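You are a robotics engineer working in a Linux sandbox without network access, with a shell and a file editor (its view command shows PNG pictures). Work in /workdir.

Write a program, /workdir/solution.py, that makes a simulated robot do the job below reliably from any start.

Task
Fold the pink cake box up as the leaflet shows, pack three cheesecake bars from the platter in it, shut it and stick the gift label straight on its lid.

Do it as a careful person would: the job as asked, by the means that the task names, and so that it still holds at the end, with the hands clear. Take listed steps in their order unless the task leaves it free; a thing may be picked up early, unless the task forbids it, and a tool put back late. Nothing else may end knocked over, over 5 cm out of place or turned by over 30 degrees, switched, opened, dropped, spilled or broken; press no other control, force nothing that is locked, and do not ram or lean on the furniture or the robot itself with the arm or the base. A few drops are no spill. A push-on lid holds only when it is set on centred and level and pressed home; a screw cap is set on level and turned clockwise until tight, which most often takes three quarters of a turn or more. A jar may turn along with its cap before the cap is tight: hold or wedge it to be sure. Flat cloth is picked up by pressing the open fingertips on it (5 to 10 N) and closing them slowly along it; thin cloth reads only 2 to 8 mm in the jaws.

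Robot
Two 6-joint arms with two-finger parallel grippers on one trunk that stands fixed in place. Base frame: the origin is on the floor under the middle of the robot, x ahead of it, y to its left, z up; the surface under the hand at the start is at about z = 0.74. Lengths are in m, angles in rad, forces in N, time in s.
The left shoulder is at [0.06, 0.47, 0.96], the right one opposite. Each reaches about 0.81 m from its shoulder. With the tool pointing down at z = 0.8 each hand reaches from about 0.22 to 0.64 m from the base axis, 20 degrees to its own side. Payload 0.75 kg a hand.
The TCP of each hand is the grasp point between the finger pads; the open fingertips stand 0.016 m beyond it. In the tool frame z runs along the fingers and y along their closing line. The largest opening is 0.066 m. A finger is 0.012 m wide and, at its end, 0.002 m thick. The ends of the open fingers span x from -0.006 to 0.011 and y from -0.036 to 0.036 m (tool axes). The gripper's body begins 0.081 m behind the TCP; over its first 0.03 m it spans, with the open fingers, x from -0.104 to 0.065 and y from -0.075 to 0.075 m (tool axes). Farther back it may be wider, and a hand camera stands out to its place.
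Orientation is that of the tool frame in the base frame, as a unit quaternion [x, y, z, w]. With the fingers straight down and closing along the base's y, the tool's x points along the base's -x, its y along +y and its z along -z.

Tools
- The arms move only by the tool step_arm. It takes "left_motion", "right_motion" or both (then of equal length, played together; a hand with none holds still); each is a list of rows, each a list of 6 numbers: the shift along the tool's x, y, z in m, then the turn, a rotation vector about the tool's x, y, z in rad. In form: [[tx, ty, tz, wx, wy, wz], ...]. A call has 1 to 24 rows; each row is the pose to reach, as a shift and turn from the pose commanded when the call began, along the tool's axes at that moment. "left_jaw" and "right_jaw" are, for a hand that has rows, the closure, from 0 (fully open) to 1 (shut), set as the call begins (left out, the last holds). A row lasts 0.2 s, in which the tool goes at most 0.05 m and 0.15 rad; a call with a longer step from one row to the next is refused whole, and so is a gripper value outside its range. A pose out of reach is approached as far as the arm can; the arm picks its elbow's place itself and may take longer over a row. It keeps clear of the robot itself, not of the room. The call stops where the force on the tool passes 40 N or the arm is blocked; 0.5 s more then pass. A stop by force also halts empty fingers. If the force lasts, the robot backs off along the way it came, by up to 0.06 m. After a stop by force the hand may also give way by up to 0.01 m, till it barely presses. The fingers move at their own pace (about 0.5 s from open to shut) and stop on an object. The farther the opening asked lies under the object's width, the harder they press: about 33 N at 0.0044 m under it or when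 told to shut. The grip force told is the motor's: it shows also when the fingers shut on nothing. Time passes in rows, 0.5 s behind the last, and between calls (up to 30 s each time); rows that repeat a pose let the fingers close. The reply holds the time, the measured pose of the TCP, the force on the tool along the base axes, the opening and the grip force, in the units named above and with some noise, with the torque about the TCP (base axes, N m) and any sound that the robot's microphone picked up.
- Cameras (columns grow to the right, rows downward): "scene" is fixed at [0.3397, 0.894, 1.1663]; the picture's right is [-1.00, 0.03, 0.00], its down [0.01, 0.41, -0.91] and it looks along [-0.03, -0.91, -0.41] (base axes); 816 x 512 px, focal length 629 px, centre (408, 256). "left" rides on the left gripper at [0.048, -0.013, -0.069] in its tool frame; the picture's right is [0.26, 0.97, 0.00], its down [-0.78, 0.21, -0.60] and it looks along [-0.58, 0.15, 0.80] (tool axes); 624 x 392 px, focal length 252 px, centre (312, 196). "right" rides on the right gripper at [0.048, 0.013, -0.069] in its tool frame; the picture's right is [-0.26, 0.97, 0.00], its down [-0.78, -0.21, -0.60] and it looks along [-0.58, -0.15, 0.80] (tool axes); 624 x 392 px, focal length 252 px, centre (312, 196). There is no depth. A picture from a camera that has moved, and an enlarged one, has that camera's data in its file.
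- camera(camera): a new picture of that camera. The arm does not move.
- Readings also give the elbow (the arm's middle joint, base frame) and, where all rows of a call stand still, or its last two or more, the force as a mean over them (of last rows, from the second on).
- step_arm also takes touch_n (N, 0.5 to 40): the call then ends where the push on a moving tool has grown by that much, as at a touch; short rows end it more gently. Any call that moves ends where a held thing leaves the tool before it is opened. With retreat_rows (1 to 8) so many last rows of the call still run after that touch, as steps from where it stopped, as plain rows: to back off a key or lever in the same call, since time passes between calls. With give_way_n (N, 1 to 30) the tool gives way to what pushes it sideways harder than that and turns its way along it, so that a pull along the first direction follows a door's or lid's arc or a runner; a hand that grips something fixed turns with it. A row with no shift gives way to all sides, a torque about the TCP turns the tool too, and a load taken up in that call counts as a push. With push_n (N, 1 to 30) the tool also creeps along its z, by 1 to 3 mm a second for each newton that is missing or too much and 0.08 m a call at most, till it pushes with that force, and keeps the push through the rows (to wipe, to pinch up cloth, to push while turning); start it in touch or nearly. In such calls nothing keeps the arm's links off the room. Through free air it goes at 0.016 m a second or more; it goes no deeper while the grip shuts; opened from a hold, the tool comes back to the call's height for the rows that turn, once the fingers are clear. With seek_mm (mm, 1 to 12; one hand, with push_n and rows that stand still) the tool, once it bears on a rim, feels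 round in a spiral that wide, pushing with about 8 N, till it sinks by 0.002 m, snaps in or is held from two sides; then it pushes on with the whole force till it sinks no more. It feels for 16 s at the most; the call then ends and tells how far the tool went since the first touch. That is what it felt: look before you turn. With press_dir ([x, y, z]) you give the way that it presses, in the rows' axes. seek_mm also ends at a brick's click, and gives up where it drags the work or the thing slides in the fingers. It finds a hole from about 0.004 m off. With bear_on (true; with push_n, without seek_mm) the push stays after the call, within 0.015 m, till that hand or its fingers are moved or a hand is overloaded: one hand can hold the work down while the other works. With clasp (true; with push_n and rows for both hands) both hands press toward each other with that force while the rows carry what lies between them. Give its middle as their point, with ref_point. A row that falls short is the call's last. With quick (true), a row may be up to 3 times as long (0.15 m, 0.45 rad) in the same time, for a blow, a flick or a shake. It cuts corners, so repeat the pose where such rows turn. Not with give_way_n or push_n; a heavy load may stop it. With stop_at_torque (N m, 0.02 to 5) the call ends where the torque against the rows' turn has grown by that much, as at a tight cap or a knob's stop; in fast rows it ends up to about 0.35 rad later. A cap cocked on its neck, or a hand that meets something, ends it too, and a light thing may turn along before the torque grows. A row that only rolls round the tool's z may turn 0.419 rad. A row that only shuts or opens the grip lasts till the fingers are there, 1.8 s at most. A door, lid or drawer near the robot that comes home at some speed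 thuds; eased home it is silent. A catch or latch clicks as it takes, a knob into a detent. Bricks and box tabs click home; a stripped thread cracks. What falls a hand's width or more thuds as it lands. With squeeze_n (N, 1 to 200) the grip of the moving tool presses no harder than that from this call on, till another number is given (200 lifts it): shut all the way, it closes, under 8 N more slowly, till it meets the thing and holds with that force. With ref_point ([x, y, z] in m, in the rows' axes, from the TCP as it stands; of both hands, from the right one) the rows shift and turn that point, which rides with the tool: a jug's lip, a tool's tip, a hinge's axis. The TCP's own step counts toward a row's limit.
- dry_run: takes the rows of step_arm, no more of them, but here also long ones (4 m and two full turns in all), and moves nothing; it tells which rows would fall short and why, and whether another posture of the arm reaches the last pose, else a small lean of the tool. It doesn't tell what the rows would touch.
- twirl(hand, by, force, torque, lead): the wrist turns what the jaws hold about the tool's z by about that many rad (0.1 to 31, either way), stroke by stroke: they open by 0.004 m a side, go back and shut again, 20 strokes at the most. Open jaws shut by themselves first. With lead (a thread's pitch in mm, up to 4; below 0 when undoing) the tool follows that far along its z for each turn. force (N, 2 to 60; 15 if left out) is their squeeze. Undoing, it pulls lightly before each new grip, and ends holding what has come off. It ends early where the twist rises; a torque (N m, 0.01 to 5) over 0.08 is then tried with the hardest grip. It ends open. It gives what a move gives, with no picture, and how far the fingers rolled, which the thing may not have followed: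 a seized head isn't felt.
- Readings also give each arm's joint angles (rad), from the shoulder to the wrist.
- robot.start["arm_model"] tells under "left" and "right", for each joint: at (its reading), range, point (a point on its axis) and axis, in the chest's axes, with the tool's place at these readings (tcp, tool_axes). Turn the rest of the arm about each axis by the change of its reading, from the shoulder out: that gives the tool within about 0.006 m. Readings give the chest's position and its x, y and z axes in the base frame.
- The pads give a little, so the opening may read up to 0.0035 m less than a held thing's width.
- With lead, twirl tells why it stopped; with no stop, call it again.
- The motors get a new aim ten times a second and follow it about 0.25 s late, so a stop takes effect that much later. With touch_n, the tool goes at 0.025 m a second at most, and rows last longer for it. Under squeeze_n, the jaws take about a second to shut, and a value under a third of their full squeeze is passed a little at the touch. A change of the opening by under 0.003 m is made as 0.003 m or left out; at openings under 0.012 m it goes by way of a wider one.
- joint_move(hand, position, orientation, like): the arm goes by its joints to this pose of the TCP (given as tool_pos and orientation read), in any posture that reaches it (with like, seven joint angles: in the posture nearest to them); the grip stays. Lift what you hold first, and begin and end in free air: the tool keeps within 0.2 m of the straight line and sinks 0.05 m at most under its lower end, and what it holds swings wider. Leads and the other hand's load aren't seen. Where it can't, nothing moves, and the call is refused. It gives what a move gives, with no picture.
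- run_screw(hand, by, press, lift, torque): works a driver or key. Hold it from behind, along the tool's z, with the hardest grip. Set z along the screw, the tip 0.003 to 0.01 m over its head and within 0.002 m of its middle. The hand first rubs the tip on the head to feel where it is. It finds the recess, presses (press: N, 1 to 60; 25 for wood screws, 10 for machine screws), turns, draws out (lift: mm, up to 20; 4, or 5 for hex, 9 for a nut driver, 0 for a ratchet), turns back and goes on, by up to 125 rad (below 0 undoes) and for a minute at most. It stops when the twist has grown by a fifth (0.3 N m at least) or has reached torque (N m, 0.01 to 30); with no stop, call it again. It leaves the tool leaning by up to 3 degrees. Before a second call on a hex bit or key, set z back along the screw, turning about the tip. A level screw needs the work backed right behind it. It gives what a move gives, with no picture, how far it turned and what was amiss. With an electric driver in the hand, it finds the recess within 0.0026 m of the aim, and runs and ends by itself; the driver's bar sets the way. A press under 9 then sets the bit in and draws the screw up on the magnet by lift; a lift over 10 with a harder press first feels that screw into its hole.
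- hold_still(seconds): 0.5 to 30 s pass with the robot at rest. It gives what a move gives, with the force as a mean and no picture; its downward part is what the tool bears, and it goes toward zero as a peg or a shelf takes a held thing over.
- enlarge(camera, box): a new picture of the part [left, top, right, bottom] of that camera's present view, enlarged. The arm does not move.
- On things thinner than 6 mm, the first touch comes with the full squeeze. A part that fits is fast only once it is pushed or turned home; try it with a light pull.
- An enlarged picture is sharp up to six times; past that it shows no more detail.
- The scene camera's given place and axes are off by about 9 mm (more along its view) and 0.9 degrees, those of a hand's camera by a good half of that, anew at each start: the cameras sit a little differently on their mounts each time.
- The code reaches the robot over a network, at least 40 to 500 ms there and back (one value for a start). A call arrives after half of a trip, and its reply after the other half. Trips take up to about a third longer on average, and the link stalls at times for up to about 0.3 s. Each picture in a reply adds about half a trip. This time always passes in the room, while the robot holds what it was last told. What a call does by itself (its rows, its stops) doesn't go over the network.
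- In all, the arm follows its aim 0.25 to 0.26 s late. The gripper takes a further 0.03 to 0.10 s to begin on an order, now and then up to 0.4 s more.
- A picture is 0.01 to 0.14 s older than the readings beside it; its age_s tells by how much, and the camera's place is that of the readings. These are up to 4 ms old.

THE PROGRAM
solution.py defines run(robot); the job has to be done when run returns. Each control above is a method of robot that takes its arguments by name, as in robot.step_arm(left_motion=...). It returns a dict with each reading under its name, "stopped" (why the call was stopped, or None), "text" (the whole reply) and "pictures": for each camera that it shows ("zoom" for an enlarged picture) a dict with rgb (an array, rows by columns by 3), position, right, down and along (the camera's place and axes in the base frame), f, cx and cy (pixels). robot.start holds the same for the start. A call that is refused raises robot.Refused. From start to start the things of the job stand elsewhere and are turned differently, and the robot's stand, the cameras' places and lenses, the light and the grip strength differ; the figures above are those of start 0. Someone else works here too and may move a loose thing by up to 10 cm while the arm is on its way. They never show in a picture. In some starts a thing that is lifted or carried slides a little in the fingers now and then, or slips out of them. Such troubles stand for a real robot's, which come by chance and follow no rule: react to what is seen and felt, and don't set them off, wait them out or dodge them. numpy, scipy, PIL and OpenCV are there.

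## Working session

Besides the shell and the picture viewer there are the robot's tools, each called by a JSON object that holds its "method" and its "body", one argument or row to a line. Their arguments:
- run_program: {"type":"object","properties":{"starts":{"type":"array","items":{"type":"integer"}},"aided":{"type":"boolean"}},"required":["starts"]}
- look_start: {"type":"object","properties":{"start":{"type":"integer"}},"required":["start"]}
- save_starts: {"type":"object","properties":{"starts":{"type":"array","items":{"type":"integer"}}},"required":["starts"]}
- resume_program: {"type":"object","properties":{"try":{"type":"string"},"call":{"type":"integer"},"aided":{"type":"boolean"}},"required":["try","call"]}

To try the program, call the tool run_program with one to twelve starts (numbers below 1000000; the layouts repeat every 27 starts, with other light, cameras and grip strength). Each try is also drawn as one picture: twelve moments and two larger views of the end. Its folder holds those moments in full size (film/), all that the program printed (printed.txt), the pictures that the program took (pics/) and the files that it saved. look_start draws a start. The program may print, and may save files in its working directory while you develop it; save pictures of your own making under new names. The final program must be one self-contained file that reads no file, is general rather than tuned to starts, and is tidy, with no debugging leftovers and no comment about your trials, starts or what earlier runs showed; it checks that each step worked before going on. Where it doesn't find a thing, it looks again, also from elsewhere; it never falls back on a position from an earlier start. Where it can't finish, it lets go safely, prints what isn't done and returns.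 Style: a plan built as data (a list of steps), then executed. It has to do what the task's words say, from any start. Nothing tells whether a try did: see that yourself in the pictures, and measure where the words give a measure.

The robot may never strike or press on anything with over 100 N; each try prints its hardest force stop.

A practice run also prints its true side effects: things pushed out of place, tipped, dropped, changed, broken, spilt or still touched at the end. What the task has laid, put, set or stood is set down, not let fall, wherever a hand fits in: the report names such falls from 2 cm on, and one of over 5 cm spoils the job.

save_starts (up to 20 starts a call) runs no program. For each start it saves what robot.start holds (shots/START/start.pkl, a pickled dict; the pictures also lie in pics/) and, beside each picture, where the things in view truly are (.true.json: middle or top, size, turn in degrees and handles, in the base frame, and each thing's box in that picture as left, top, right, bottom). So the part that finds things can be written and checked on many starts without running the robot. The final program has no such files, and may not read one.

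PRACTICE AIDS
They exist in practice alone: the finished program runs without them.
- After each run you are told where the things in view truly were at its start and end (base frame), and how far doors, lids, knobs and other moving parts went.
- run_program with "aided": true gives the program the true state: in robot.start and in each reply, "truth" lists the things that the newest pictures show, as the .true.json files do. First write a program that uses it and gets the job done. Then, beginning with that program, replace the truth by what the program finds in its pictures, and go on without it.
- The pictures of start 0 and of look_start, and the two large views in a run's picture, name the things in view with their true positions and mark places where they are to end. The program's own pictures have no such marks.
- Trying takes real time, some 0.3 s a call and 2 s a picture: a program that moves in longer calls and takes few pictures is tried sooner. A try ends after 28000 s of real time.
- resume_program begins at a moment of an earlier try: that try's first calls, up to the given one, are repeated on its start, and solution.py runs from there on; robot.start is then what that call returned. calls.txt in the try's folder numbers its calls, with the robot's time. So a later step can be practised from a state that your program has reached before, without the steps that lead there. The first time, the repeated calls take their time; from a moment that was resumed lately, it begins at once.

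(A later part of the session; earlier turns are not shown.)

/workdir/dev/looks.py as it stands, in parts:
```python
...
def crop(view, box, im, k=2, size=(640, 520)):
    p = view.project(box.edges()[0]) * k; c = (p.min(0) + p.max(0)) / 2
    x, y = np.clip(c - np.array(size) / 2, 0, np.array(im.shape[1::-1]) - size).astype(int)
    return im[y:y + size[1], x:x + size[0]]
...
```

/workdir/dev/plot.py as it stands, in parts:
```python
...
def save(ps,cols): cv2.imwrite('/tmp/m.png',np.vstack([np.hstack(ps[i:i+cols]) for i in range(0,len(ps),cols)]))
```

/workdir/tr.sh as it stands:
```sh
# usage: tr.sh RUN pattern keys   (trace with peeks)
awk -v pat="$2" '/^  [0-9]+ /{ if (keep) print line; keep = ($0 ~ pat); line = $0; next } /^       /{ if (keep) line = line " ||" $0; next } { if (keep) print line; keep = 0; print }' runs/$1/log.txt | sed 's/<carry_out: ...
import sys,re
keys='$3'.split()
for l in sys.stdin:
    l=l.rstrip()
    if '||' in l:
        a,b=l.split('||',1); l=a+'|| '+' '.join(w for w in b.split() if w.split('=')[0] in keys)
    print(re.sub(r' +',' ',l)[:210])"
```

```bash
cd /workdir && for s in 3 4 5 6 7 8 10 11; do echo "--- $s"; grep -E "heard|PRINT latch|next 1[2-5]:" runs/084_start$s/log.txt | sed 's/<carry_out:[0-9]*//' | cut -c1-130 | head -14; done; sh tr.sh 084_start10 "step .*(latch_side)" "LO LT LI F B" | awk '/next 12:/{f=1} f' | grep -E "1354|1357|1358|1365|1366|LOOK|PRINT" | head -24
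```

```text
--- 3
== call 522 t=901 next 12:latch the left wall | F=89 B=83 lid=-4 LFE=86 LBE=84 LO=43 LT=42 LI=23 RFE=88 RBE=84 RI=22 | 0.338 -0.03
PRINT latch the left wall: the tabs did not click
PRINT latch the left wall: the tabs did not click
PRINT latch the left wall: the tabs did not click
--- 4
== call 583 t=1032 next 12:latch the left wall | F=88 B=84 lid=-8 LFE=86 LBE=84 LO=43 LT=45 LI=23 RFE=86 RBE=85 RI=22 | 0.344 0.00
  657 step latch_side:1357 L[-91.4 -19.3  30.5] F[-5 -3 18] w8.8 heard: click, click
== call 713 t=1162 next 13:crease the right wall | F=88 B=88 lid=-8 LFE=90 LBE=90 LO=90 LT=88 LI=91 RFE=86 RBE=85 RI=22 | 0.343 0.
== call 751 t=1237 next 14:latch the right wall | F=88 B=88 lid=-7 LFE=90 LBE=90 LO=90 LT=88 LI=91 RFE=86 RBE=85 RO=40 RT=43 RI=20
  854 step latch_side:1365 R[85.6 -6.6 67.1] F[-1  2 11] w0.0 heard: click, click
== call 875 t=1368 next 15:pack the first bar | F=89 B=89 lid=-7 LFE=90 LBE=90 LO=90 LT=88 LI=91 RFE=90 RBE=90 RO=90 RT=87 RI=92 |
--- 5
== call 538 t=991 next 12:latch the left wall | F=89 B=83 lid=-6 LFE=87 LBE=85 LO=43 LT=45 LI=24 RFE=86 RBE=83 RI=22 | 0.337 0.001
  625 step latch_side:1357 L[-85.8 -23.6  12.7] F[-1 -2 17] w9.2 heard: click, click
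== call 677 t=1131 next 13:crease the right wall | F=89 B=88 lid=-5 LFE=90 LBE=89 LO=90 LT=87 LI=92 RFE=86 RBE=83 RI=22 | 0.336 0.
== call 715 t=1208 next 14:latch the right wall | F=89 B=88 lid=-5 LFE=90 LBE=90 LO=90 LT=87 LI=93 RFE=86 RBE=84 RO=44 RT=40 RI=21
  822 step latch_side:1365 R[87.3 -9.2 66.9] F[ 1  0 14] w0.0 heard: click, click
== call 843 t=1342 next 15:pack the first bar | F=89 B=89 lid=-5 LFE=90 LBE=90 LO=90 LT=86 LI=93 RFE=90 RBE=90 RO=90 RT=86 RI=93 |
--- 6
== call 552 t=1028 next 12:latch the left wall | F=90 B=84 LFE=87 LBE=84 LO=44 LT=47 LI=23 RFE=88 RBE=84 RI=22 | 0.337 -0.001 -90 
  644 step latch_side:1357 L[-88.9 -23.1  17.9] F[-2 -2 16] w9.0 heard: click, click
== call 698 t=1181 next 13:crease the right wall | F=90 B=88 LFE=90 LBE=90 LO=90 LT=86 LI=93 RFE=88 RBE=84 RI=22 | 0.337 -0.001 -9
== call 738 t=1259 next 14:latch the right wall | F=90 B=88 LFE=90 LBE=90 LO=90 LT=86 LI=94 RFE=88 RBE=84 RO=46 RT=39 RI=22 | 0.33
  851 step latch_side:1365 R[84.9 -9.3 66.7] F[0 0 9] w0.0 heard: click, click
== call 872 t=1398 next 15:pack the first bar | F=89 B=89 LFE=90 LBE=90 LO=90 LT=85 LI=94 RFE=90 RBE=90 RO=90 RT=87 RI=92 | 0.334 
--- 7
== call 487 t=1004 next 12:latch the left wall | F=88 B=85 LFE=86 LBE=84 LO=42 LT=44 LI=22 RFE=86 RBE=81 RI=22 | 0.355 0.003 -90 t
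  597 step latch_side:1365 L[-85.9  -7.3  66.7] F[ 0  2 13] w0.0 heard: click, click
== call 618 t=1172 next 13:crease the right wall | F=88 B=88 LFE=90 LBE=90 LO=90 LT=84 LI=95 RFE=86 RBE=81 RI=22 | 0.353 0.002 -90
== call 657 t=1258 next 14:latch the right wall | F=88 B=88 LFE=90 LBE=90 LO=90 LT=84 LI=95 RFE=86 RBE=84 RO=43 RT=42 RI=20 | 0.35
  745 step latch_side:1357 R[ 89.4 -27.5  11.2] F[ 2 -2 15] w9.0 heard: click, click
== call 797 t=1437 next 15:pack the first bar | F=89 B=89 LFE=90 LBE=90 LO=90 LT=84 LI=95 RFE=90 RBE=84 RO=90 RT=87 RI=92 | 0.351 
--- 8
== call 512 t=1045 next 12:latch the left wall | F=90 B=85 lid=-4 LFE=87 LBE=84 LO=41 LT=42 LI=22 RFE=86 RBE=82 RI=23 | 0.341 0.00
  595 step latch_side:1357 L[-88.9 -22.   21.2] F[-6 -3 19] w9.2 heard: click, click
== call 649 t=1215 next 13:crease the right wall | F=90 B=88 lid=-4 LFE=90 LBE=90 LO=90 LT=86 LI=93 RFE=85 RBE=82 RI=22 | 0.342 0.
== call 688 t=1301 next 14:latch the right wall | F=90 B=88 lid=-4 LFE=90 LBE=90 LO=90 LT=86 LI=93 RFE=86 RBE=84 RO=40 RT=45 RI=22
PRINT latch the right wall: the right hand missed the card: its jaws read 18.0 mm
PRINT latch the right wall: the right hand missed the card: its jaws read 16.4 mm
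  946 step latch_side:1357 R[ 89.2 -22.7  10.7] F[ 4 -2 18] w9.2 heard: click, click
== call 998 t=1704 next 15:pack the first bar | F=90 B=89 lid=-4 LFE=90 LBE=90 LO=90 LT=86 LI=94 RFE=90 RBE=90 RO=90 RT=87 RI=92 |
--- 10
== call 611 t=1136 next 12:latch the left wall | F=87 B=80 lid=-5 LFE=84 LBE=84 LO=40 LT=42 LI=22 RFE=85 RBE=83 RI=22 | 0.354 -0.0
PRINT latch the left wall: the tabs did not click
  885 step latch_side:1365 L[-86.7  -6.5  66.8] F[ 0  0 10] w0.0 heard: click, click
== call 906 t=1443 next 13:crease the right wall | F=88 B=88 lid=-5 LFE=90 LBE=89 LO=90 LT=86 LI=93 RFE=84 RBE=83 RI=22 | 0.352 -0
== call 946 t=1524 next 14:latch the right wall | F=88 B=88 lid=-5 LFE=90 LBE=90 LO=90 LT=86 LI=93 RFE=85 RBE=84 RO=43 RT=42 RI=19
  1020 step latch_side:1357 R[ 90.7 -18.5  21.4] F[ 6 -3 17] w9.0 heard: click, click
== call 1074 t=1665 next 15:pack the first bar | F=89 B=89 lid=-4 LFE=90 LBE=90 LO=90 LT=86 LI=93 RFE=90 RBE=84 RO=90 RT=87 RI=93 
--- 11
== call 522 t=935 next 12:latch the left wall | F=88 B=82 LFE=86 LBE=84 LO=43 LT=45 LI=24 RFE=84 RBE=82 RI=22 | 0.335 -0.001 -86 t
  635 step latch_side:1365 L[-86.4  -8.8  66.2] F[ 2  2 22] w0.0 heard: click, click
== call 654 t=1064 next 13:crease the right wall | F=88 B=88 LFE=90 LBE=90 LO=90 LT=87 LI=92 RFE=83 RBE=82 RI=22 | 0.334 0.000 -86
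== call 692 t=1139 next 14:latch the right wall | F=88 B=88 LFE=90 LBE=90 LO=90 LT=87 LI=92 RFE=84 RBE=83 RO=40 RT=44 RI=24 | 0.33
  802 step latch_side:1365 R[86.8 -7.8 67.1] F[ 0  0 15] w0.0 heard: click, click
== call 823 t=1268 next 15:pack the first bar | F=89 B=89 LFE=90 LBE=90 LO=90 LT=87 LI=92 RFE=90 RBE=90 RO=90 RT=85 RI=94 | 0.330 
 697 pinch:1122<latch_side:1354 L[-88.1 -28.9 25.4] F[4 0 1] w8.3 || F=85.9 B=82.2 LO=90.0 LT=68.3 LI=111.7
 701 latch_side:1357 L[-87.9 -28.8 25.5] F[-5 -5 17] w8.6 || F=85.9 B=82.3 LO=90.0 LT=68.3 LI=111.7
 703 latch_side:1357 L[-87.8 -27.3 19. ] F[-5 -5 17] w8.6 || F=85.9 B=82.4 LO=90.0 LT=69.5 LI=110.5
 705 latch_side:1357 L[-87.8 -25.8 12.7] F[-5 -4 18] w9.0 || F=85.9 B=82.5 LO=90.0 LT=70.7 LI=109.4
 707 latch_side:1358 L[-87.9 -25.7 11.6] F[4 2 0] w8.6 || F=85.9 B=82.5 LO=89.9 LT=71.0 LI=109.1
 734 latch_side:1365 L[-85.4 -8.5 70.9] F[0 0 2] w0.0 || F=85.8 B=82.5 LO=52.2 LT=44.7 LI=69.9
 736 latch_side:1365 L[-85.4 -8.6 68.1] F[ 1 2 12] w0.0 || F=85.8 B=82.5 LO=51.7 LT=43.5 LI=73.9
 738 latch_side:1365 L[-85.1 -8.5 67.6] F[ 1 1 23] w0.0 || F=85.8 B=82.5 LO=52.4 LT=40.3 LI=77.5
 740 let_go:1073<latch_side:1366 L[-84.3 -8.6 67.6] F[ 0 -1 5] w0.0 || F=85.8 B=82.5 LO=52.8 LT=40.2 LI=77.5
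 742 let_go:1074<latch_side:1366 L[-85.8 -9.2 104.7] F[ 0 0 -1] w0.0 || F=85.8 B=82.5 LO=51.4 LT=40.5 LI=66.3
PRINT latch the left wall: the tabs did not click
LOOK 762 3417/0.72 3435/0.81 cpu 2.9 err [ 3.4 -0.2 -0.6] LFE+8 || F=86 B=83 LO=51 LT=40 LI=66
 846 pinch:1122<latch_side:1354 L[-90.6 -25.3 30. ] F[7 0 0] w8.3 || F=84.9 B=83.5 LO=90.0 LT=67.6 LI=112.4
 850 latch_side:1357 L[-90.6 -25. 29.9] F[ 0 -4 18] w8.6 || F=84.9 B=83.5 LO=90.0 LT=67.9 LI=112.1
 852 latch_side:1357 L[-90.6 -23.8 23.2] F[-3 -4 18] w9.0 || F=84.9 B=83.5 LO=90.0 LT=74.5 LI=105.7
 854 latch_side:1357 L[-90.7 -22.4 16.2] F[-3 -3 18] w9.4 || F=84.9 B=83.5 LO=89.8 LT=75.9 LI=104.3
 856 latch_side:1358 L[-90.6 -22.4 14.6] F[9 4 0] w8.6 || F=84.9 B=83.5 LO=89.7 LT=76.1 LI=104.2
 883 latch_side:1365 L[-87.2 -6.6 69.2] F[-1 -2 0] w0.0 || F=84.9 B=83.5 LO=89.7 LT=75.0 LI=104.2
 885 latch_side:1365 L[-86.7 -6.5 66.8] F[ 0 0 10] w0.0 heard: click, click || F=85.6 B=84.1 LO=89.9 LT=81.4 LI=97.9
 887 latch_side:1365 L[-86.8 -6.4 66.3] F[ 2 2 21] w0.0 || F=88.0 B=87.9 LO=89.7 LT=87.0 LI=93.4
 889 let_go:1073<latch_side:1366 L[-86.7 -6.7 66.1] F[1 2 3] w0.0 || F=88.1 B=87.9 LO=89.6 LT=86.6 LI=92.9
 891 let_go:1074<latch_side:1366 L[-84.5 -5. 109.6] F[ 0 0 -1] w0.0 || F=88.1 B=87.9 LO=89.5 LT=86.4 LI=92.9
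LOOK 905 3238/0.85 3235/0.85 cpu 2.7 err [ 4.8 -0.1 -0.9] || F=88 B=88 LO=90 LT=86 LI=93
LOOK 945 2640/0.83 2641/0.83 cpu 4.5 err [ 4.6 -0.6 -0.9] || F=88 B=88 LO=90 LT=86 LI=93
```

```bash
cd /workdir && sh tr.sh 084_start8 "step .*(latch_side)" "RO RT RI F B" | awk '/next 14:/{f=1} f' | grep -vE "park|hover|1341|1342" | head -75 | cut -c1-150
```

```text
== call 688 t=1301 next 14:latch the right wall | F=90 B=88 lid=-4 LFE=90 LBE=90 LO=90 LT=86 LI=93 RFE=86 RBE=84 RO=40 RT=45 RI=22 | 0.341 0.003 -89 t
LIFT left 2.2
 710 latch_side:1343 R[ 95.3 -23.6 62.4] F[ 2 -1 1] w66.1 || F=90.1 B=88.3 RO=71.0 RT=54.1 RI=39.1
 712 latch_side:1344 R[ 81. -23.8 64.4] F[ 3 -2 1] w66.1 || F=90.1 B=88.3 RO=73.2 RT=52.9 RI=40.1
 714 latch_side:1345 R[ 85.3 -24.1 63. ] F[-2 1 0] w66.1 || F=90.1 B=88.3 RO=68.9 RT=54.9 RI=41.0
 716 latch_side:1346 R[ 86.3 -24. 63.1] F[-2 2 -2] w50.2 || F=90.1 B=88.3 RO=76.0 RT=52.7 RI=39.6
 718 latch_side:1348 R[ 75.4 -23.3 64.6] F[ 3 -2 1] w50.0 || F=90.1 B=88.3 RO=89.5 RT=45.8 RI=32.9
 720 latch_side:1348 R[ 75. -23.2 64.1] F[ 3 -1 1] w50.0 || F=90.1 B=88.3 RO=89.7 RT=45.8 RI=32.9
 722 latch_side:1348 R[ 74.7 -23.3 63.7] F[ 2 -1 2] w50.0 || F=90.1 B=88.3 RO=90.0 RT=45.8 RI=32.9
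 724 latch_side:1348 R[ 74.5 -23.2 63.2] F[ 2 -1 0] w50.0 || F=90.1 B=88.3 RO=89.8 RT=46.4 RI=32.9
 726 latch_side:1348 R[ 74.4 -22.3 58.1] F[ 2 -1 1] w50.0 || F=90.1 B=88.3 RO=87.9 RT=54.6 RI=39.2
 728 latch_side:1348 R[ 73.6 -22. 51.8] F[2 0 2] w50.0 || F=90.1 B=88.3 RO=87.0 RT=61.6 RI=46.2
 730 latch_side:1348 R[ 72.6 -21.9 45. ] F[ 3 -1 2] w50.0 || F=90.1 B=88.3 RO=87.5 RT=66.9 RI=51.1
 732 latch_side:1350 R[ 75.2 -22.6 40.7] F[ 2 -1 1] w50.0 || F=90.1 B=88.3 RO=85.8 RT=72.0 RI=56.2
 734 latch_side:1351 R[ 75.7 -22.9 40.4] F[3 0 0] w41.4 || F=90.1 B=88.3 RO=87.8 RT=70.5 RI=61.1
 736 latch_side:1350 R[ 77.8 -24.1 38.3] F[-3 2 -1] w41.2 || F=90.1 B=88.3 RO=86.1 RT=73.8 RI=61.7
 738 latch_side:1351 R[ 82.1 -24. 38.3] F[0 0 0] w31.7 || F=90.0 B=88.4 RO=87.3 RT=77.3 RI=66.9
 740 latch_side:1351 R[ 81.8 -24. 38.6] F[-2 1 1] w31.7 || F=90.0 B=88.4 RO=87.3 RT=77.3 RI=66.2
 742 latch_side:1351 R[ 80.1 -23.6 39.2] F[-1 1 2] w32.0 || F=90.0 B=88.4 RO=88.5 RT=76.7 RI=64.8
 744 latch_side:1350 R[ 80.9 -23.7 38.8] F[-2 2 -1] w31.9 || F=90.0 B=88.4 RO=87.2 RT=77.6 RI=64.8
 746 latch_side:1351 R[ 83.6 -23.6 38.9] F[0 1 0] w22.7 || F=90.0 B=88.4 RO=89.9 RT=81.0 RI=72.8
 748 latch_side:1352 R[ 84. -23.5 30.8] F[ 2 -1 4] w22.3 || F=90.0 B=88.4 RO=90.3 RT=89.4 RI=70.6
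 750 latch_side:1353 R[ 85.9 -23.5 29.9] F[-5 3 2] w18.4 || F=90.0 B=88.4 RO=89.0 RT=89.5 RI=74.8
 752 pinch:1122<latch_side:1354 R[ 86.1 -23.5 29.9] F[-5 3 2] w18.0 || F=90.0 B=88.4 RO=89.0 RT=88.4 RI=76.5
PRINT latch the right wall: the right hand missed the card: its jaws read 18.0 mm
LOOK 775 2514/0.69 2576/0.85 cpu 3.1 err [ 1.4 -1. 0.4] RBE-5 RO+23 RT-6 RI-18 || F=90 B=88 RO=51 RT=51 RI=40
LIFT left 1.9
 799 latch_side:1343 R[ 96.1 -24.2 59.6] F[ 2 -1 1] w66.1 || F=90.0 B=88.4 RO=66.6 RT=57.3 RI=43.0
 801 latch_side:1344 R[ 81.7 -24. 61.5] F[ 4 -1 1] w66.1 || F=90.0 B=88.4 RO=70.8 RT=55.2 RI=42.9
 803 latch_side:1345 R[ 85.8 -24.7 61.3] F[-2 2 -1] w66.1 || F=90.0 B=88.4 RO=65.4 RT=56.8 RI=43.5
 805 latch_side:1346 R[ 87.3 -25.1 61.5] F[-1 1 -1] w50.0 || F=90.0 B=88.4 RO=73.6 RT=54.6 RI=42.2
 807 latch_side:1348 R[ 74.4 -24.1 62.5] F[ 3 -2 1] w50.0 || F=90.0 B=88.4 RO=89.3 RT=51.3 RI=39.8
 809 latch_side:1348 R[ 73.9 -23.9 62.3] F[ 2 -1 2] w50.0 || F=90.0 B=88.4 RO=89.8 RT=51.3 RI=39.8
 811 latch_side:1348 R[ 73.9 -23.9 61.9] F[ 2 -2 2] w50.0 || F=90.0 B=88.4 RO=90.1 RT=51.3 RI=39.8
 813 latch_side:1348 R[ 74.3 -22.5 61.5] F[ 2 -1 1] w50.0 || F=90.0 B=88.4 RO=89.2 RT=51.2 RI=39.7
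 815 latch_side:1348 R[ 77.5 -21.7 55.8] F[ 3 -1 1] w50.0 || F=90.0 B=88.4 RO=82.4 RT=58.7 RI=44.1
 817 latch_side:1348 R[ 76.7 -21.4 55.3] F[ 3 -1 2] w50.2 || F=90.0 B=88.4 RO=83.5 RT=57.8 RI=44.0
 819 latch_side:1348 R[ 75.1 -21.8 55.4] F[ 4 -1 1] w50.2 || F=90.0 B=88.4 RO=85.5 RT=56.0 RI=43.8
 821 latch_side:1348 R[ 72.8 -23. 51.1] F[ 3 -1 1] w50.0 || F=90.0 B=88.4 RO=86.5 RT=61.6 RI=46.7
 823 latch_side:1348 R[ 71.5 -22.9 42.9] F[ 1 -1 1] w50.0 || F=90.0 B=88.4 RO=87.1 RT=68.3 RI=52.0
 825 latch_side:1350 R[ 74.2 -23.6 39.7] F[ 2 -1 2] w50.0 || F=90.0 B=88.4 RO=84.5 RT=69.6 RI=59.1
 827 latch_side:1351 R[ 74.4 -23.7 39.3] F[ 3 -1 3] w41.2 || F=90.0 B=88.5 RO=88.6 RT=69.3 RI=62.6
 829 latch_side:1351 R[ 74.3 -23.7 39.3] F[ 1 -1 2] w41.4 || F=90.0 B=88.5 RO=88.7 RT=69.3 RI=62.6
 831 latch_side:1351 R[ 75. -24. 39.] F[2 0 1] w41.2 || F=90.0 B=88.5 RO=87.9 RT=70.6 RI=62.5
 833 latch_side:1350 R[ 77.9 -24.3 36.2] F[-4 1 -1] w41.2 || F=90.0 B=88.5 RO=86.4 RT=72.4 RI=66.4
 835 latch_side:1351 R[ 80.3 -24.2 35.8] F[-3 1 1] w33.1 || F=90.0 B=88.5 RO=87.3 RT=75.8 RI=69.0
 837 latch_side:1350 R[ 80.8 -24.3 35.3] F[-3 2 -1] w33.3 || F=90.0 B=88.5 RO=87.4 RT=75.6 RI=70.4
 839 latch_side:1351 R[ 84.4 -24.5 35.1] F[-3 0 -2] w24.5 || F=90.0 B=88.5 RO=88.4 RT=82.2 RI=74.4
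 841 latch_side:1352 R[ 83.8 -24.1 27.3] F[ 2 -1 3] w21.8 || F=90.0 B=88.6 RO=88.9 RT=88.8 RI=73.4
 843 latch_side:1353 R[ 85.6 -24. 27.8] F[-6 3 5] w17.3 || F=90.0 B=88.6 RO=89.0 RT=83.3 RI=83.8
 845 pinch:1122<latch_side:1354 R[ 85.9 -24.1 27.9] F[-4 3 4] w16.4 || F=90.0 B=88.6 RO=89.0 RT=80.9 RI=87.3
PRINT latch the right wall: the right hand missed the card: its jaws read 16.4 mm
LOOK 868 2481/0.74 2470/0.81 cpu 3.0 err [ 2.4 -1.6 0.2] RBE-5 RO+29 RT-5 RI-27 || F=90 B=89 RO=51 RT=51 RI=50
LIFT left 2.1
 890 latch_side:1343 R[ 96.4 -24.6 59.1] F[ 2 -1 0] w65.5 || F=90.0 B=88.6 RO=59.6 RT=54.7 RI=51.9
 892 latch_side:1344 R[ 82.1 -24.2 60.6] F[ 2 -1 1] w65.7 || F=90.0 B=88.6 RO=69.8 RT=51.5 RI=50.1
 894 latch_side:1345 R[ 86.2 -25.2 59.5] F[-2 2 -1] w65.5 || F=90.0 B=88.6 RO=64.6 RT=52.6 RI=50.8
 896 latch_side:1346 R[ 86.8 -24.8 59.4] F[-1 0 -3] w49.7 || F=90.0 B=88.6 RO=73.3 RT=51.5 RI=50.1
 898 latch_side:1348 R[ 75.5 -24.3 60.8] F[ 3 -2 1] w49.7 || F=90.0 B=88.6 RO=88.1 RT=51.3 RI=50.0
 900 latch_side:1348 R[ 74.9 -24.4 60.9] F[ 2 -2 0] w49.7 || F=90.0 B=88.6 RO=88.5 RT=51.3 RI=50.0
 902 latch_side:1348 R[ 74.9 -24.4 60.6] F[ 2 -1 1] w49.7 || F=90.0 B=88.6 RO=88.7 RT=51.3 RI=50.0
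 904 latch_side:1348 R[ 75.3 -24. 60.1] F[ 2 -2 0] w49.7 || F=90.0 B=88.6 RO=87.9 RT=51.3 RI=50.0
 906 latch_side:1348 R[ 76.5 -21.8 54.6] F[ 3 -1 2] w49.7 || F=90.0 B=88.6 RO=83.6 RT=53.3 RI=50.6
 908 latch_side:1348 R[ 75.6 -21.8 54.2] F[ 3 -1 1] w49.7 || F=90.0 B=88.6 RO=85.0 RT=52.2 RI=50.5
 910 latch_side:1348 R[ 75.1 -21.8 54.3] F[ 2 -1 0] w49.9 || F=90.0 B=88.6 RO=85.3 RT=51.9 RI=50.5
 912 latch_side:1348 R[ 72.7 -22.7 49.7] F[ 3 -1 2] w49.7 || F=90.0 B=88.6 RO=86.8 RT=56.9 RI=53.7
 914 latch_side:1348 R[ 72.1 -23.6 42.4] F[ 2 -1 1] w49.7 || F=90.0 B=88.6 RO=86.3 RT=62.8 RI=58.9
 916 latch_side:1350 R[ 74. -24.2 38.7] F[ 2 -1 1] w49.7 || F=90.0 B=88.6 RO=84.3 RT=65.2 RI=64.9
 918 latch_side:1351 R[ 74.2 -24.3 38.5] F[2 0 2] w41.0 || F=90.0 B=88.7 RO=89.3 RT=65.8 RI=67.1
 920 latch_side:1351 R[ 74. -24.2 38.4] F[1 0 3] w41.0 || F=90.0 B=88.7 RO=89.5 RT=65.8 RI=67.1
 922 latch_side:1351 R[ 73.9 -24.1 38.2] F[2 1 1] w40.9 || F=90.0 B=88.7 RO=89.1 RT=66.9 RI=66.8
 924 latch_side:1351 R[ 74.5 -24.3 38.1] F[ 1 -1 1] w40.7 || F=90.0 B=88.7 RO=89.0 RT=67.0 RI=66.8
 926 latch_side:1350 R[ 79.8 -25.4 34.9] F[-3 1 -1] w40.9 || F=90.0 B=88.7 RO=86.5 RT=66.9 RI=74.8
 928 latch_side:1351 R[ 80.6 -26.3 34.9] F[-3 0 -1] w32.0 || F=90.0 B=88.7 RO=87.1 RT=64.7 RI=82.4
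 930 latch_side:1350 R[ 82.5 -26.3 33.8] F[-5 2 -1] w32.2 || F=90.0 B=88.7 RO=87.5 RT=65.0 RI=85.4
```

```bash
cd /workdir && for s in 4 5 6 7 8 10 11; do echo "--- $s"; awk '/next 24:/{f=1} f' runs/084_start$s/log.txt | grep -E "^(LABEL|AGAIN|OVERLID|PRINT|STATION)|out of reach|stopped|heard" | sed 's/<carry_out:[0-9]*//' | cut -c1-250 | head -9; done
```

```text
--- 4
STATION [  0.34   -0.001 -88.333] -> [  0.41   0.02 -90.  ]
LABEL (array([ 0.481, -0.268]), -87.5) [[0.482, -0.27, 0.815], -87.0]
AGAIN False [ 0.4805 -0.268   0.815 ] -87.5
PRINT stick the label on: the label has been moved
LABEL (array([ 0.481, -0.268]), -87.5) [[0.482, -0.27, 0.815], -87.0]
AGAIN False [ 0.4805 -0.268   0.815 ] -87.5
PRINT stick the label on: the label has been moved
LABEL (array([ 0.48 , -0.268]), -87.5) [[0.482, -0.27, 0.815], -87.0]
AGAIN False [ 0.48  -0.268  0.815] -87.5
--- 5
STATION [  0.34   -0.003 -92.418] -> [  0.41   0.02 -90.  ]
STATION [  0.393   0.005 -76.645] -> [  0.41   0.02 -90.  ]
STATION [  0.398   0.018 -80.308] -> [  0.41   0.02 -90.  ]
STATION [  0.399   0.019 -82.628] -> [  0.41   0.02 -90.  ]
LABEL (array([ 0.566, -0.333]), -124.5) [[0.562, -0.331, 0.815], -124.0]
AGAIN (array([ 0.5653, -0.3318,  0.815 ]), -124.5) [ 0.5658 -0.3328  0.815 ] -124.5
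OVERLID (array([ 0.4128, -0.0038,  0.8475]), -85.1) [[0.41, -0.001, 0.848], -85.0, 33] box [  0.4032   0.0185 -85.059 ] [0.337, -0.001, 0.741] -92.0
OVERLID (array([ 0.4041, -0.0055,  0.806 ]), -87.1) [[0.402, -0.004, 0.804], -85.0, 2] box [  0.4032   0.0185 -85.059 ] [0.337, -0.001, 0.741] -92.0
PRINT END step 25 t=2224 real 3275 | F=89 B=91 lid=91 T=88 LFE=90 LBE=90 LW=89 LO=90 LT=86 LI=94 RFE=90 RBE=90 RW=89 RO=90 RT=85 RI=94 | 0.337 -0.001 -92 tilt 0
--- 6
STATION [  0.339   0.    -91.306] -> [  0.41   0.02 -90.  ]
STATION [  0.399   0.018 -82.099] -> [  0.41   0.02 -90.  ]
STATION [  0.4     0.019 -82.223] -> [  0.41   0.02 -90.  ]
LABEL (array([ 0.417, -0.371]), -85.5) [[0.418, -0.374, 0.815], -85.0]
AGAIN (array([ 0.4218, -0.3726,  0.815 ]), -85.5) [ 0.4172 -0.3714  0.815 ] -85.5
  1394 step peel_label:1544<stick_label:1558 R[390.  -51.3  86.9] F[  3 -10  20] w0.2 stops so far: 1, the hardest at 40 N stopped in row 3 (right hand): the force on the tool passed its limit at 40 N (the readings are from after the stop); the comma
PRINT stick the label on: a move fell short: stopped in row 3 (right hand): the force on the tool passed its limit at 40 N (the readings are from after the stop); the commanded pose is now the measured one
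LABEL False [[0.379, -0.423, 1.063], -151.0]
PRINT stick the label on: the label is not in sight
--- 7
STATION [  0.355  -0.004 -93.132] -> [  0.41   0.02 -90.  ]
STATION [  0.39    0.016 -82.714] -> [  0.41   0.02 -90.  ]
STATION [  0.396   0.02  -82.492] -> [  0.41   0.02 -90.  ]
LABEL (array([ 0.61 , -0.279]), -119.0) [[0.612, -0.272, 0.815], -119.0]
AGAIN (array([ 0.6085, -0.2764,  0.815 ]), -119.0) [ 0.6102 -0.2785  0.815 ] -119.0
OVERLID (array([ 0.4154, -0.0033,  0.8469]), -87.3) [[0.416, 0.001, 0.844], -87.0, 33] box [  0.4058   0.0193 -87.3384] [0.406, 0.023, 0.741] -87.0
OVERLID (array([ 0.4098, -0.0005,  0.806 ]), -87.3) [[0.411, 0.003, 0.804], -87.0, 2] box [  0.4058   0.0193 -87.3384] [0.405, 0.024, 0.741] -87.0
PRINT END step 25 t=2413 real 3499 | F=89 B=91 lid=91 T=88 LFE=90 LBE=90 LW=89 LO=90 LT=83 LI=97 RFE=90 RBE=90 RW=89 RO=90 RT=85 RI=94 | 0.405 0.024 -87 tilt 0
--- 8
STATION [  0.347   0.001 -88.415] -> [  0.41   0.02 -90.  ]
STATION [  0.393   0.013 -77.295] -> [  0.41   0.02 -90.  ]
LABEL (array([ 0.536, -0.344]), -87.5) [[0.535, -0.344, 0.815], -87.0]
AGAIN (array([ 0.537 , -0.3439,  0.815 ]), -87.5) [ 0.536  -0.3445  0.815 ] -87.5
OVERLID (array([ 0.4181, -0.003 ,  0.8475]), -88.2) [[0.418, -0.002, 0.845], -88.0, 33] box [  0.4097   0.0187 -88.2255] [0.345, 0.003, 0.741] -88.0
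OVERLID (array([ 0.4113, -0.0002,  0.806 ]), -88.2) [[0.412, 0.001, 0.804], -88.0, 2] box [  0.4097   0.0187 -88.2255] [0.345, 0.003, 0.741] -88.0
PRINT END step 25 t=2604 real 3920 | F=89 B=91 lid=91 T=88 LFE=90 LBE=90 LW=89 LO=90 LT=84 LI=95 RFE=90 RBE=90 RW=89 RO=90 RT=86 RI=93 | 0.345 0.003 -88 tilt 0
--- 10
STATION [  0.353  -0.012 -89.735] -> [  0.41   0.02 -90.  ]
STATION [  0.384   0.008 -80.297] -> [  0.41   0.02 -90.  ]
STATION [  0.392   0.012 -77.894] -> [  0.41   0.02 -90.  ]
LABEL (array([ 0.292, -0.39 ]), -75.5) [[0.288, -0.389, 0.815], -75.0]
  1545 step peel_label:1540<stick_label:1558 R[ 405.5 -210.4  147.1] F[0 0 1] w28.1 right hand out of reach, approached as far as the arm can: row 2 (row 2: the arm would meet the robot's body; short by 0.013 m and 0.0 rad)
PRINT stick the label on: a move fell short: out of reach
LABEL (array([ 0.292, -0.39 ]), -75.5) [[0.288, -0.389, 0.815], -75.0]
  1563 step peel_label:1540<stick_label:1558 R[ 407.7 -210.3  148.4] F[ 0 -1  2] w28.1 right hand out of reach, approached as far as the arm can: row 2 (row 2: the arm would meet the robot's body; short by 0.012 m and 0.0 rad)
PRINT stick the label on: a move fell short: out of reach
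--- 11
STATION [  0.347  -0.    -89.127] -> [  0.41   0.02 -90.  ]
LABEL (array([ 0.4 , -0.41]), -117.0) [[0.408, -0.407, 0.815], -116.0]
AGAIN (array([ 0.406 , -0.4125,  0.815 ]), -117.0) [ 0.3998 -0.4104  0.815 ] -117.0
OVERLID (array([ 0.4056, -0.0066,  0.8497]), -92.5) [[0.406, 0.0, 0.85], -92.0, 33] box [  0.4019   0.0194 -90.8533] [0.347, 0.004, 0.741] -88.0
OVERLID (array([ 0.396 , -0.0072,  0.806 ]), -94.9) [[0.397, -0.003, 0.804], -93.0, 2] box [  0.4019   0.0194 -90.8533] [0.396, 0.026, 0.741] -91.0
PRINT END step 25 t=2135 real 3317 | F=89 B=91 lid=91 T=90 LFE=90 LBE=90 LW=89 LO=90 LT=92 LI=87 RFE=90 RBE=90 RW=89 RO=90 RT=81 RI=98 | 0.396 0.026 -91 tilt 0
```

```bash
cd /workdir && awk '/next 24:/{f=1} f' runs/084_start6/log.txt | grep -A22 "^AGAIN" | grep -v '^      ' | cut -c1-200 | head -14;  awk '/next 16:/{f=1} /next 17:/{exit} f' runs/084_start6/log.txt | grep -vE "join|came|park" | sed 's/<carry_out:[0-9]*//' | cut -c1-220 | head -40
```

```text
AGAIN (array([ 0.4218, -0.3726,  0.815 ]), -85.5) [ 0.4172 -0.3714  0.815 ] -85.5
  1382 step peel_label:1542<stick_label:1558 R[393.4 -75.3  93.8] F[1 0 1] w27.8
  1384 step peel_label:1542<stick_label:1558 R[391.7 -72.5  93.1] F[ 0 -1  0] w27.8
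  1386 step peel_label:1542<stick_label:1558 R[393.  -73.7  91.2] F[ 0 -1  0] w27.8
  1388 step peel_label:1543<stick_label:1558 R[389.4 -59.1  72.9] F[ 0 -2  1] w27.8
  1390 step peel_label:1543<stick_label:1558 R[393.1 -58.   73.1] F[ 1 -1  0] w27.8
  1392 step peel_label:1543<stick_label:1558 R[391.2 -55.2  75.8] F[ 0 -1  1] w27.8
  1394 step peel_label:1544<stick_label:1558 R[390.  -51.3  86.9] F[  3 -10  20] w0.2 stops so far: 1, the hardest at 40 N stopped in row 3 (right hand): the force on the tool passed its limit at 40 N
  1396 join peel_label:1544<stick_label:1558 stops so far: 1, the hardest at 40 N
  1397 join peel_label:1544<stick_label:1558 stops so far: 1, the hardest at 40 N
  1398 step peel_label:1544<stick_label:1558 L[-243.1  -80.7  232.2] F[0 0 1] w65.9 stops so far: 1, the hardest at 40 N
PRINT stick the label on: a move fell short: stopped in row 3 (right hand): the force on the tool passed its limit at 40 N (the readings are from after the stop); the commanded pose is now the measure
  1400 join withdraw:966<carry_out:1648 stops so far: 1, the hardest at 40 N
  1401 join withdraw:966<carry_out:1648 stops so far: 1, the hardest at 40 N
== call 900 t=1442 next 16:pack the second bar | F=89 B=89 LFE=90 LBE=90 LO=90 LT=85 LI=94 RFE=90 RBE=90 RO=90 RT=87 RI=92 | 0.334 0.000 -91 tilt 0
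  901 step seek_bars:1001<pack:1396 L[-453.2   83.7  359.5] F[ 0 -3 -1] w0.0
BARS [(array([0.643, 0.397]), 115), (array([0.571, 0.366]), 111)] [([0.336, 0.031, 0.755], 178.0), ([0.568, 0.367, 0.758], -69.0), ([0.64, 0.398, 0.758], -65.0)]
  903 step pack:1397 L[-365.7  228.9  100.1] F[-1 -4 -1] w65.9
  904 step pack:1398 L[-364.3  231.    90.4] F[0 1 1] w65.9
  905 step pack:1398 L[-364.3  228.    87.5] F[0 1 1] w65.9
  906 step pack:1398 L[-364.   226.2   87.1] F[-1 -2  0] w65.9
AGAIN (array([0.573 , 0.3664, 0.771 ]), 111.0) [0.5714 0.3663 0.771 ] 111.0
  908 step pack:1401 L[-361.5  231.3   51.9] F[ 0 -1  0] w65.9
  909 step pack:1401 L[-362.3  230.5   48.6] F[0 1 1] w65.9
  910 step pack:1401 L[-362.7  228.9   46.6] F[0 2 0] w65.9
  911 step pack:1402 L[-361.5  230.4   20.6] F[0 0 1] w65.9
  912 step pack:1403 L[-363.   228.8   18.4] F[-1 -2  2] w38.4
  913 step pack:1406 L[-363.2  228.1   29.2] F[ 0  2 -2] w38.4
  914 step pack:1411 L[-362.4  228.2   54.7] F[ 1  2 -3] w38.4
  915 step pack:1412 L[-314.8   98.    58.2] F[ 1  2 -1] w20.2 stopped in row 10 (left hand): the held thing left the tool; the commanded pose is now the measured one
  918 step pack:1412 R[252.2 -34.3 235.2] F[0 0 1] w65.9
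  919 step pack:1412 L[-269.1  -16.7   59.3] F[2 1 0] w0.0
PRINT pack the second bar: the bar is not in the jaws
  921 step withdraw:970 L[-269.5  -19.    61.5] F[ 1  1 -1] w0.0
  922 step withdraw:971 L[-272.5  -30.6  132.9] F[-1  0 -2] w0.0
  923 step withdraw:972 L[-272.3  -30.7  133.1] F[ 0  0 -2] w0.0
LOOK 929 2442/0.86 cpu 0.6 err [ 4.1  0.8 -0.3] LT+4 || F=89 B=89 LFE=90 LBE=90 LO=90 LT=85 LI=94 RFE=90 RBE=90 RO=90 RT=87 RI=92 | 0.334 0.000 -91 tilt 0
  930 step seek_bars:1001<pack:1396 L[-452.3   77.   362.3] F[ 0 -2 -3] w0.0
BARS [(array([0.642, 0.397]), 115), (array([0.473, 0.322]), 53)] [([0.336, 0.031, 0.755], 178.0), ([0.469, 0.322, 0.758], -125.0), ([0.64, 0.398, 0.758], -65.0)]
  932 step pack:1397 L[-318.5  120.7  104.5] F[0 0 0] w65.9
  933 step pack:1398 L[-318.   122.3   94.5] F[0 0 1] w65.9
  934 step pack:1398 L[-317.7  122.9   91. ] F[1 1 1] w65.9
AGAIN (array([0.4732, 0.3207, 0.771 ]), 55.0) [0.4726 0.3224 0.771 ] 53.0
  936 step pack:1401 L[-317.1  123.3   50.5] F[-1  1  0] w65.9
  937 step pack:1402 L[-315.9  122.3   14.5] F[0 0 1] w65.9
  938 step pack:1403 L[-318.1  120.1   11.7] F[ 0 -1  1] w38.6
  939 step pack:1406 L[-317.5  118.5   24.2] F[ 1 -1 -2] w38.6
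  940 step pack:1411 L[-316.7  121.    50.9] F[-1  0 -4] w38.6
  941 step pack:1412 L[-271.4  -16.4   54.7] F[ 1  2 -2] w38.6
  942 step pack:1414 L[-172.6  -18.8   88.1] F[-2 -1  0] w38.6
  945 step pack:1417 L[25.2 -4.9 89.2] F[-3 -2 -1] w38.6
  946 step pack:1417 L[27.4 -4.3 89.5] F[-3 -3  0] w38.6
  947 step pack:1417 L[29.  -5.6 89.6] F[-4 -2 -1] w38.6
  948 step pack:1418 L[28.2 -6.3 46.9] F[0 1 1] w38.6
```

```bash
cd /workdir && awk '/next 24:/{f=1} f' runs/084_start4/log.txt | grep -B3 -m1 "^AGAIN" | cut -c1-150; awk '/next 24:/{f=1} f' runs/084_start6/log.txt | grep -B3 -m1 "^AGAIN" | cut -c1-150; ls runs/084_start4/pics | grep png | tail -22 | tr '\n' ' '; echo; ls runs/084_start6/pics | grep png | tail -42 | tr '\n' ' '; cat mont.py
```

```text
  1292 step peel_label:1540<stick_label:1558 R[292.7  18.2 125.1] F[-1  1  2] w28.0
       F=89.2 B=91.1 lid=90.5 T=89.1 LFE=89.5 LBE=89.5 LW=89.0 LO=89.6 LT=88.4 LI=90.9 RFE=89.5 RBE=89.5 RW=89.0 RO=89.6 RT=86.3 RI=93.0 | 0.341 -0.00
  1294 came find_again:1429<peel_label:1541 right
AGAIN False [ 0.4805 -0.268   0.815 ] -87.5
  1379 step peel_label:1540<stick_label:1558 R[ 387.2 -110.4  124.1] F[-1 -1  1] w27.8
       F=89.3 B=91.0 lid=90.2 T=89.4 LFE=89.5 LBE=89.5 LW=89.0 LO=89.6 LT=84.2 LI=95.1 RFE=89.5 RBE=89.5 RW=89.0 RO=89.6 RT=93.0 RI=86.3 | 0.335 0.001
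  1381 came find_again:1429<peel_label:1541 right
AGAIN (array([ 0.4218, -0.3726,  0.815 ]), -85.5) [ 0.4172 -0.3714  0.815 ] -85.5
916_right.png 919_left.png 921_left.png 925_left.png 934_left.png 935_scene.png 945_scene.png 946_left.png 947_right.png 950_left.png 952_left.png 956_left.png 965_left.png 966_scene.png 976_scene.png 977_left.png 978_right.png 981_left.png 982_scene.png 992_left.png 994_left.png 999_left.png 
863_scene.png 865_scene.png 867_scene.png 869_scene.png 871_scene.png 880_scene.png 882_scene.png 884_scene.png 886_scene.png 888_scene.png 890_scene.png 892_scene.png 894_scene.png 896_scene.png 898_scene.png 900_scene.png 902_scene.png 904_scene.png 906_scene.png 908_scene.png 911_scene.png 912_left.png 913_right.png 916_left.png 921_left.png 930_left.png 931_scene.png 939_scene.png 940_left.png 941_right.png 944_left.png 949_left.png 969_scene.png 970_left.png 971_right.png 973_left.png 977_left.png 985_left.png 986_scene.png 997_scene.png 998_left.png 999_right.png import sys,glob
from PIL import Image,ImageDraw
# usage: mont.py cols width files...
cols=int(sys.argv[1]); w=int(sys.argv[2]); fs=sys.argv[3:]
ims=[Image.open(f).convert('RGB') for f in fs]
h=max(int(im.height*w/im.width) for im in ims)
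rows=(len(ims)+cols-1)//cols
W=Image.new('RGB',(w*cols,h*rows))
for i,(f,im) in enumerate(zip(fs,ims)):
    im=im.resize((w,int(im.height*w/im.width)),Image.LANCZOS); ImageDraw.Draw(im).text((3,3),f.split('/')[-1],fill=(255,255,0))
    W.paste(im,(w*(i%cols),h*(i//cols)))
W.save('/tmp/m.png')
```

```bash
cd /workdir && ls runs/084_start4/pics | grep -E '^129[0-9].*png'; ls runs/084_start6/pics | grep -E '^13[89].*png' | tr '\n' ' '; python3 - <<'E'
from PIL import Image
import glob
for n in (1391,1393,1395,1399):
    f=glob.glob(f'runs/084_start6/pics/{n}_*.png')
    if f: Image.open(f[0]).crop((280,130,440,250)).save(f'/tmp/c{n}.png')
E
python3 mont.py 2 624 runs/084_start4/pics/1294_right.png runs/084_start6/pics/1381_right.png /tmp/c1393.png /tmp/c1395.png
```

```text
1290_scene.png
1292_scene.png
1295_scene.png
1296_left.png
1297_right.png
1381_scene.png 1382_left.png 1383_right.png 1386_left.png 1387_scene.png Traceback (most recent call last):
  File "/workdir/mont.py", line 5, in <module>
    ims=[Image.open(f).convert('RGB') for f in fs]
         ~~~~~~~~~~^^^
    fp = builtins.open(filename, "rb")
FileNotFoundError: [Errno 2] No such file or directory: 'runs/084_start4/pics/1294_right.png'
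```

View /tmp/m.png

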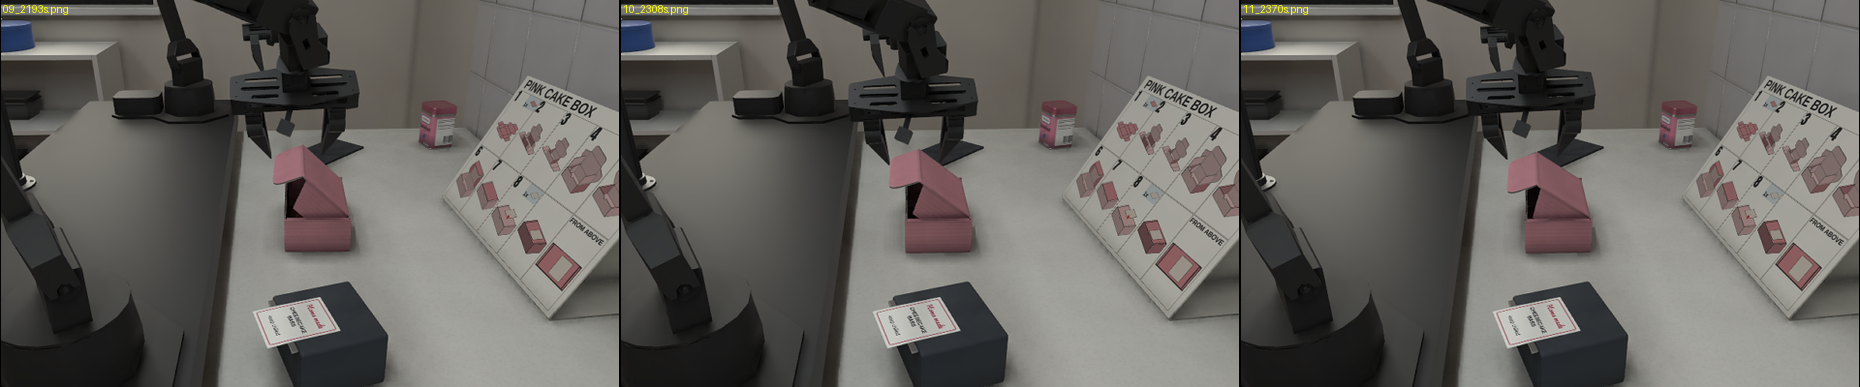

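```bash
cd /workdir && for s in 4 6; do ls runs/084_start$s/pics | grep png | sort -n | tail -75 | sed 's/.png//; s/_scene/s/; s/_left/L/; s/_right/R/' | tr '\n' ' '; echo; tail -1 runs/084_start$s/calls.txt; grep -E '^  [0-9]+' runs/084_start$s/log.txt | tail -1 | cut -c1-60; done
```

```text
1143R 1144s 1183s 1184L 1185R 1189L 1190s 1226s 1227L 1228R 1232L 1233s 1238s 1240s 1242s 1244s 1246s 1248s 1250s 1252s 1254s 1256s 1260s 1262s 1264s 1266s 1268s 1270s 1272s 1274s 1276s 1278s 1280s 1282s 1284s 1286s 1288s 1290s 1292s 1295s 1296L 1297R 1301L 1302s 1326s 1327L 1328R 1330s 1331R 1333s 1335s 1336R 1344s 1345L 1346R 1348s 1349R 1351s 1353s 1355s 1357s 1358R 1366s 1367L 1368R 1370s 1371R 1373s 1375s 1377s 1379s 1380R 1388s 1389L 1390R 
1350 2063.3 s joint_move
  1350 join withdraw:966<run_:1777
1306s 1308s 1310s 1312s 1314s 1316s 1318s 1320s 1322s 1325s 1326L 1327R 1331L 1332s 1355s 1356L 1357R 1360L 1361s 1381s 1382L 1383R 1386L 1387s 1409s 1410L 1411R 1413s 1414R 1416s 1418s 1420s 1422s 1423R 1425s 1427s 1429s 1431s 1433s 1435s 1437s 1441s 1449s 1450L 1451R 1453s 1454R 1456s 1457R 1459s 1460R 1462s 1463R 1465s 1466R 1468s 1469R 1474s 1475L 1476R 1478s 1479R 1481s 1482R 1484s 1485R 1487s 1488R 1490s 1491R 1493s 1494R 1498s 1499L 1500R 
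1460 2301.8 s joint_move
  1460 join withdraw:966<run_:1777 stops so far: 1, the hard
```

```bash
cd /workdir && python3 - <<'E'
from PIL import Image
import glob
for n in (1435,1437,1441):
    f=glob.glob(f'runs/084_start6/pics/{n}_*.png')
    if f: Image.open(f[0]).crop((300,120,420,210)).save(f'/tmp/c{n}.png')
E
python3 mont.py 2 624 runs/084_start4/pics/1336_right.png runs/084_start6/pics/1423_right.png /tmp/c1435.png /tmp/c1437.png; ls runs/084_start6/film
```

```text
00_0s.png
01_1482s.png
02_1975s.png
03_2004s.png
04_2027s.png
05_2200s.png
06_2208s.png
07_2228s.png
08_2245s.png
09_2268s.png
10_2282s.png
11_2302s.png
```

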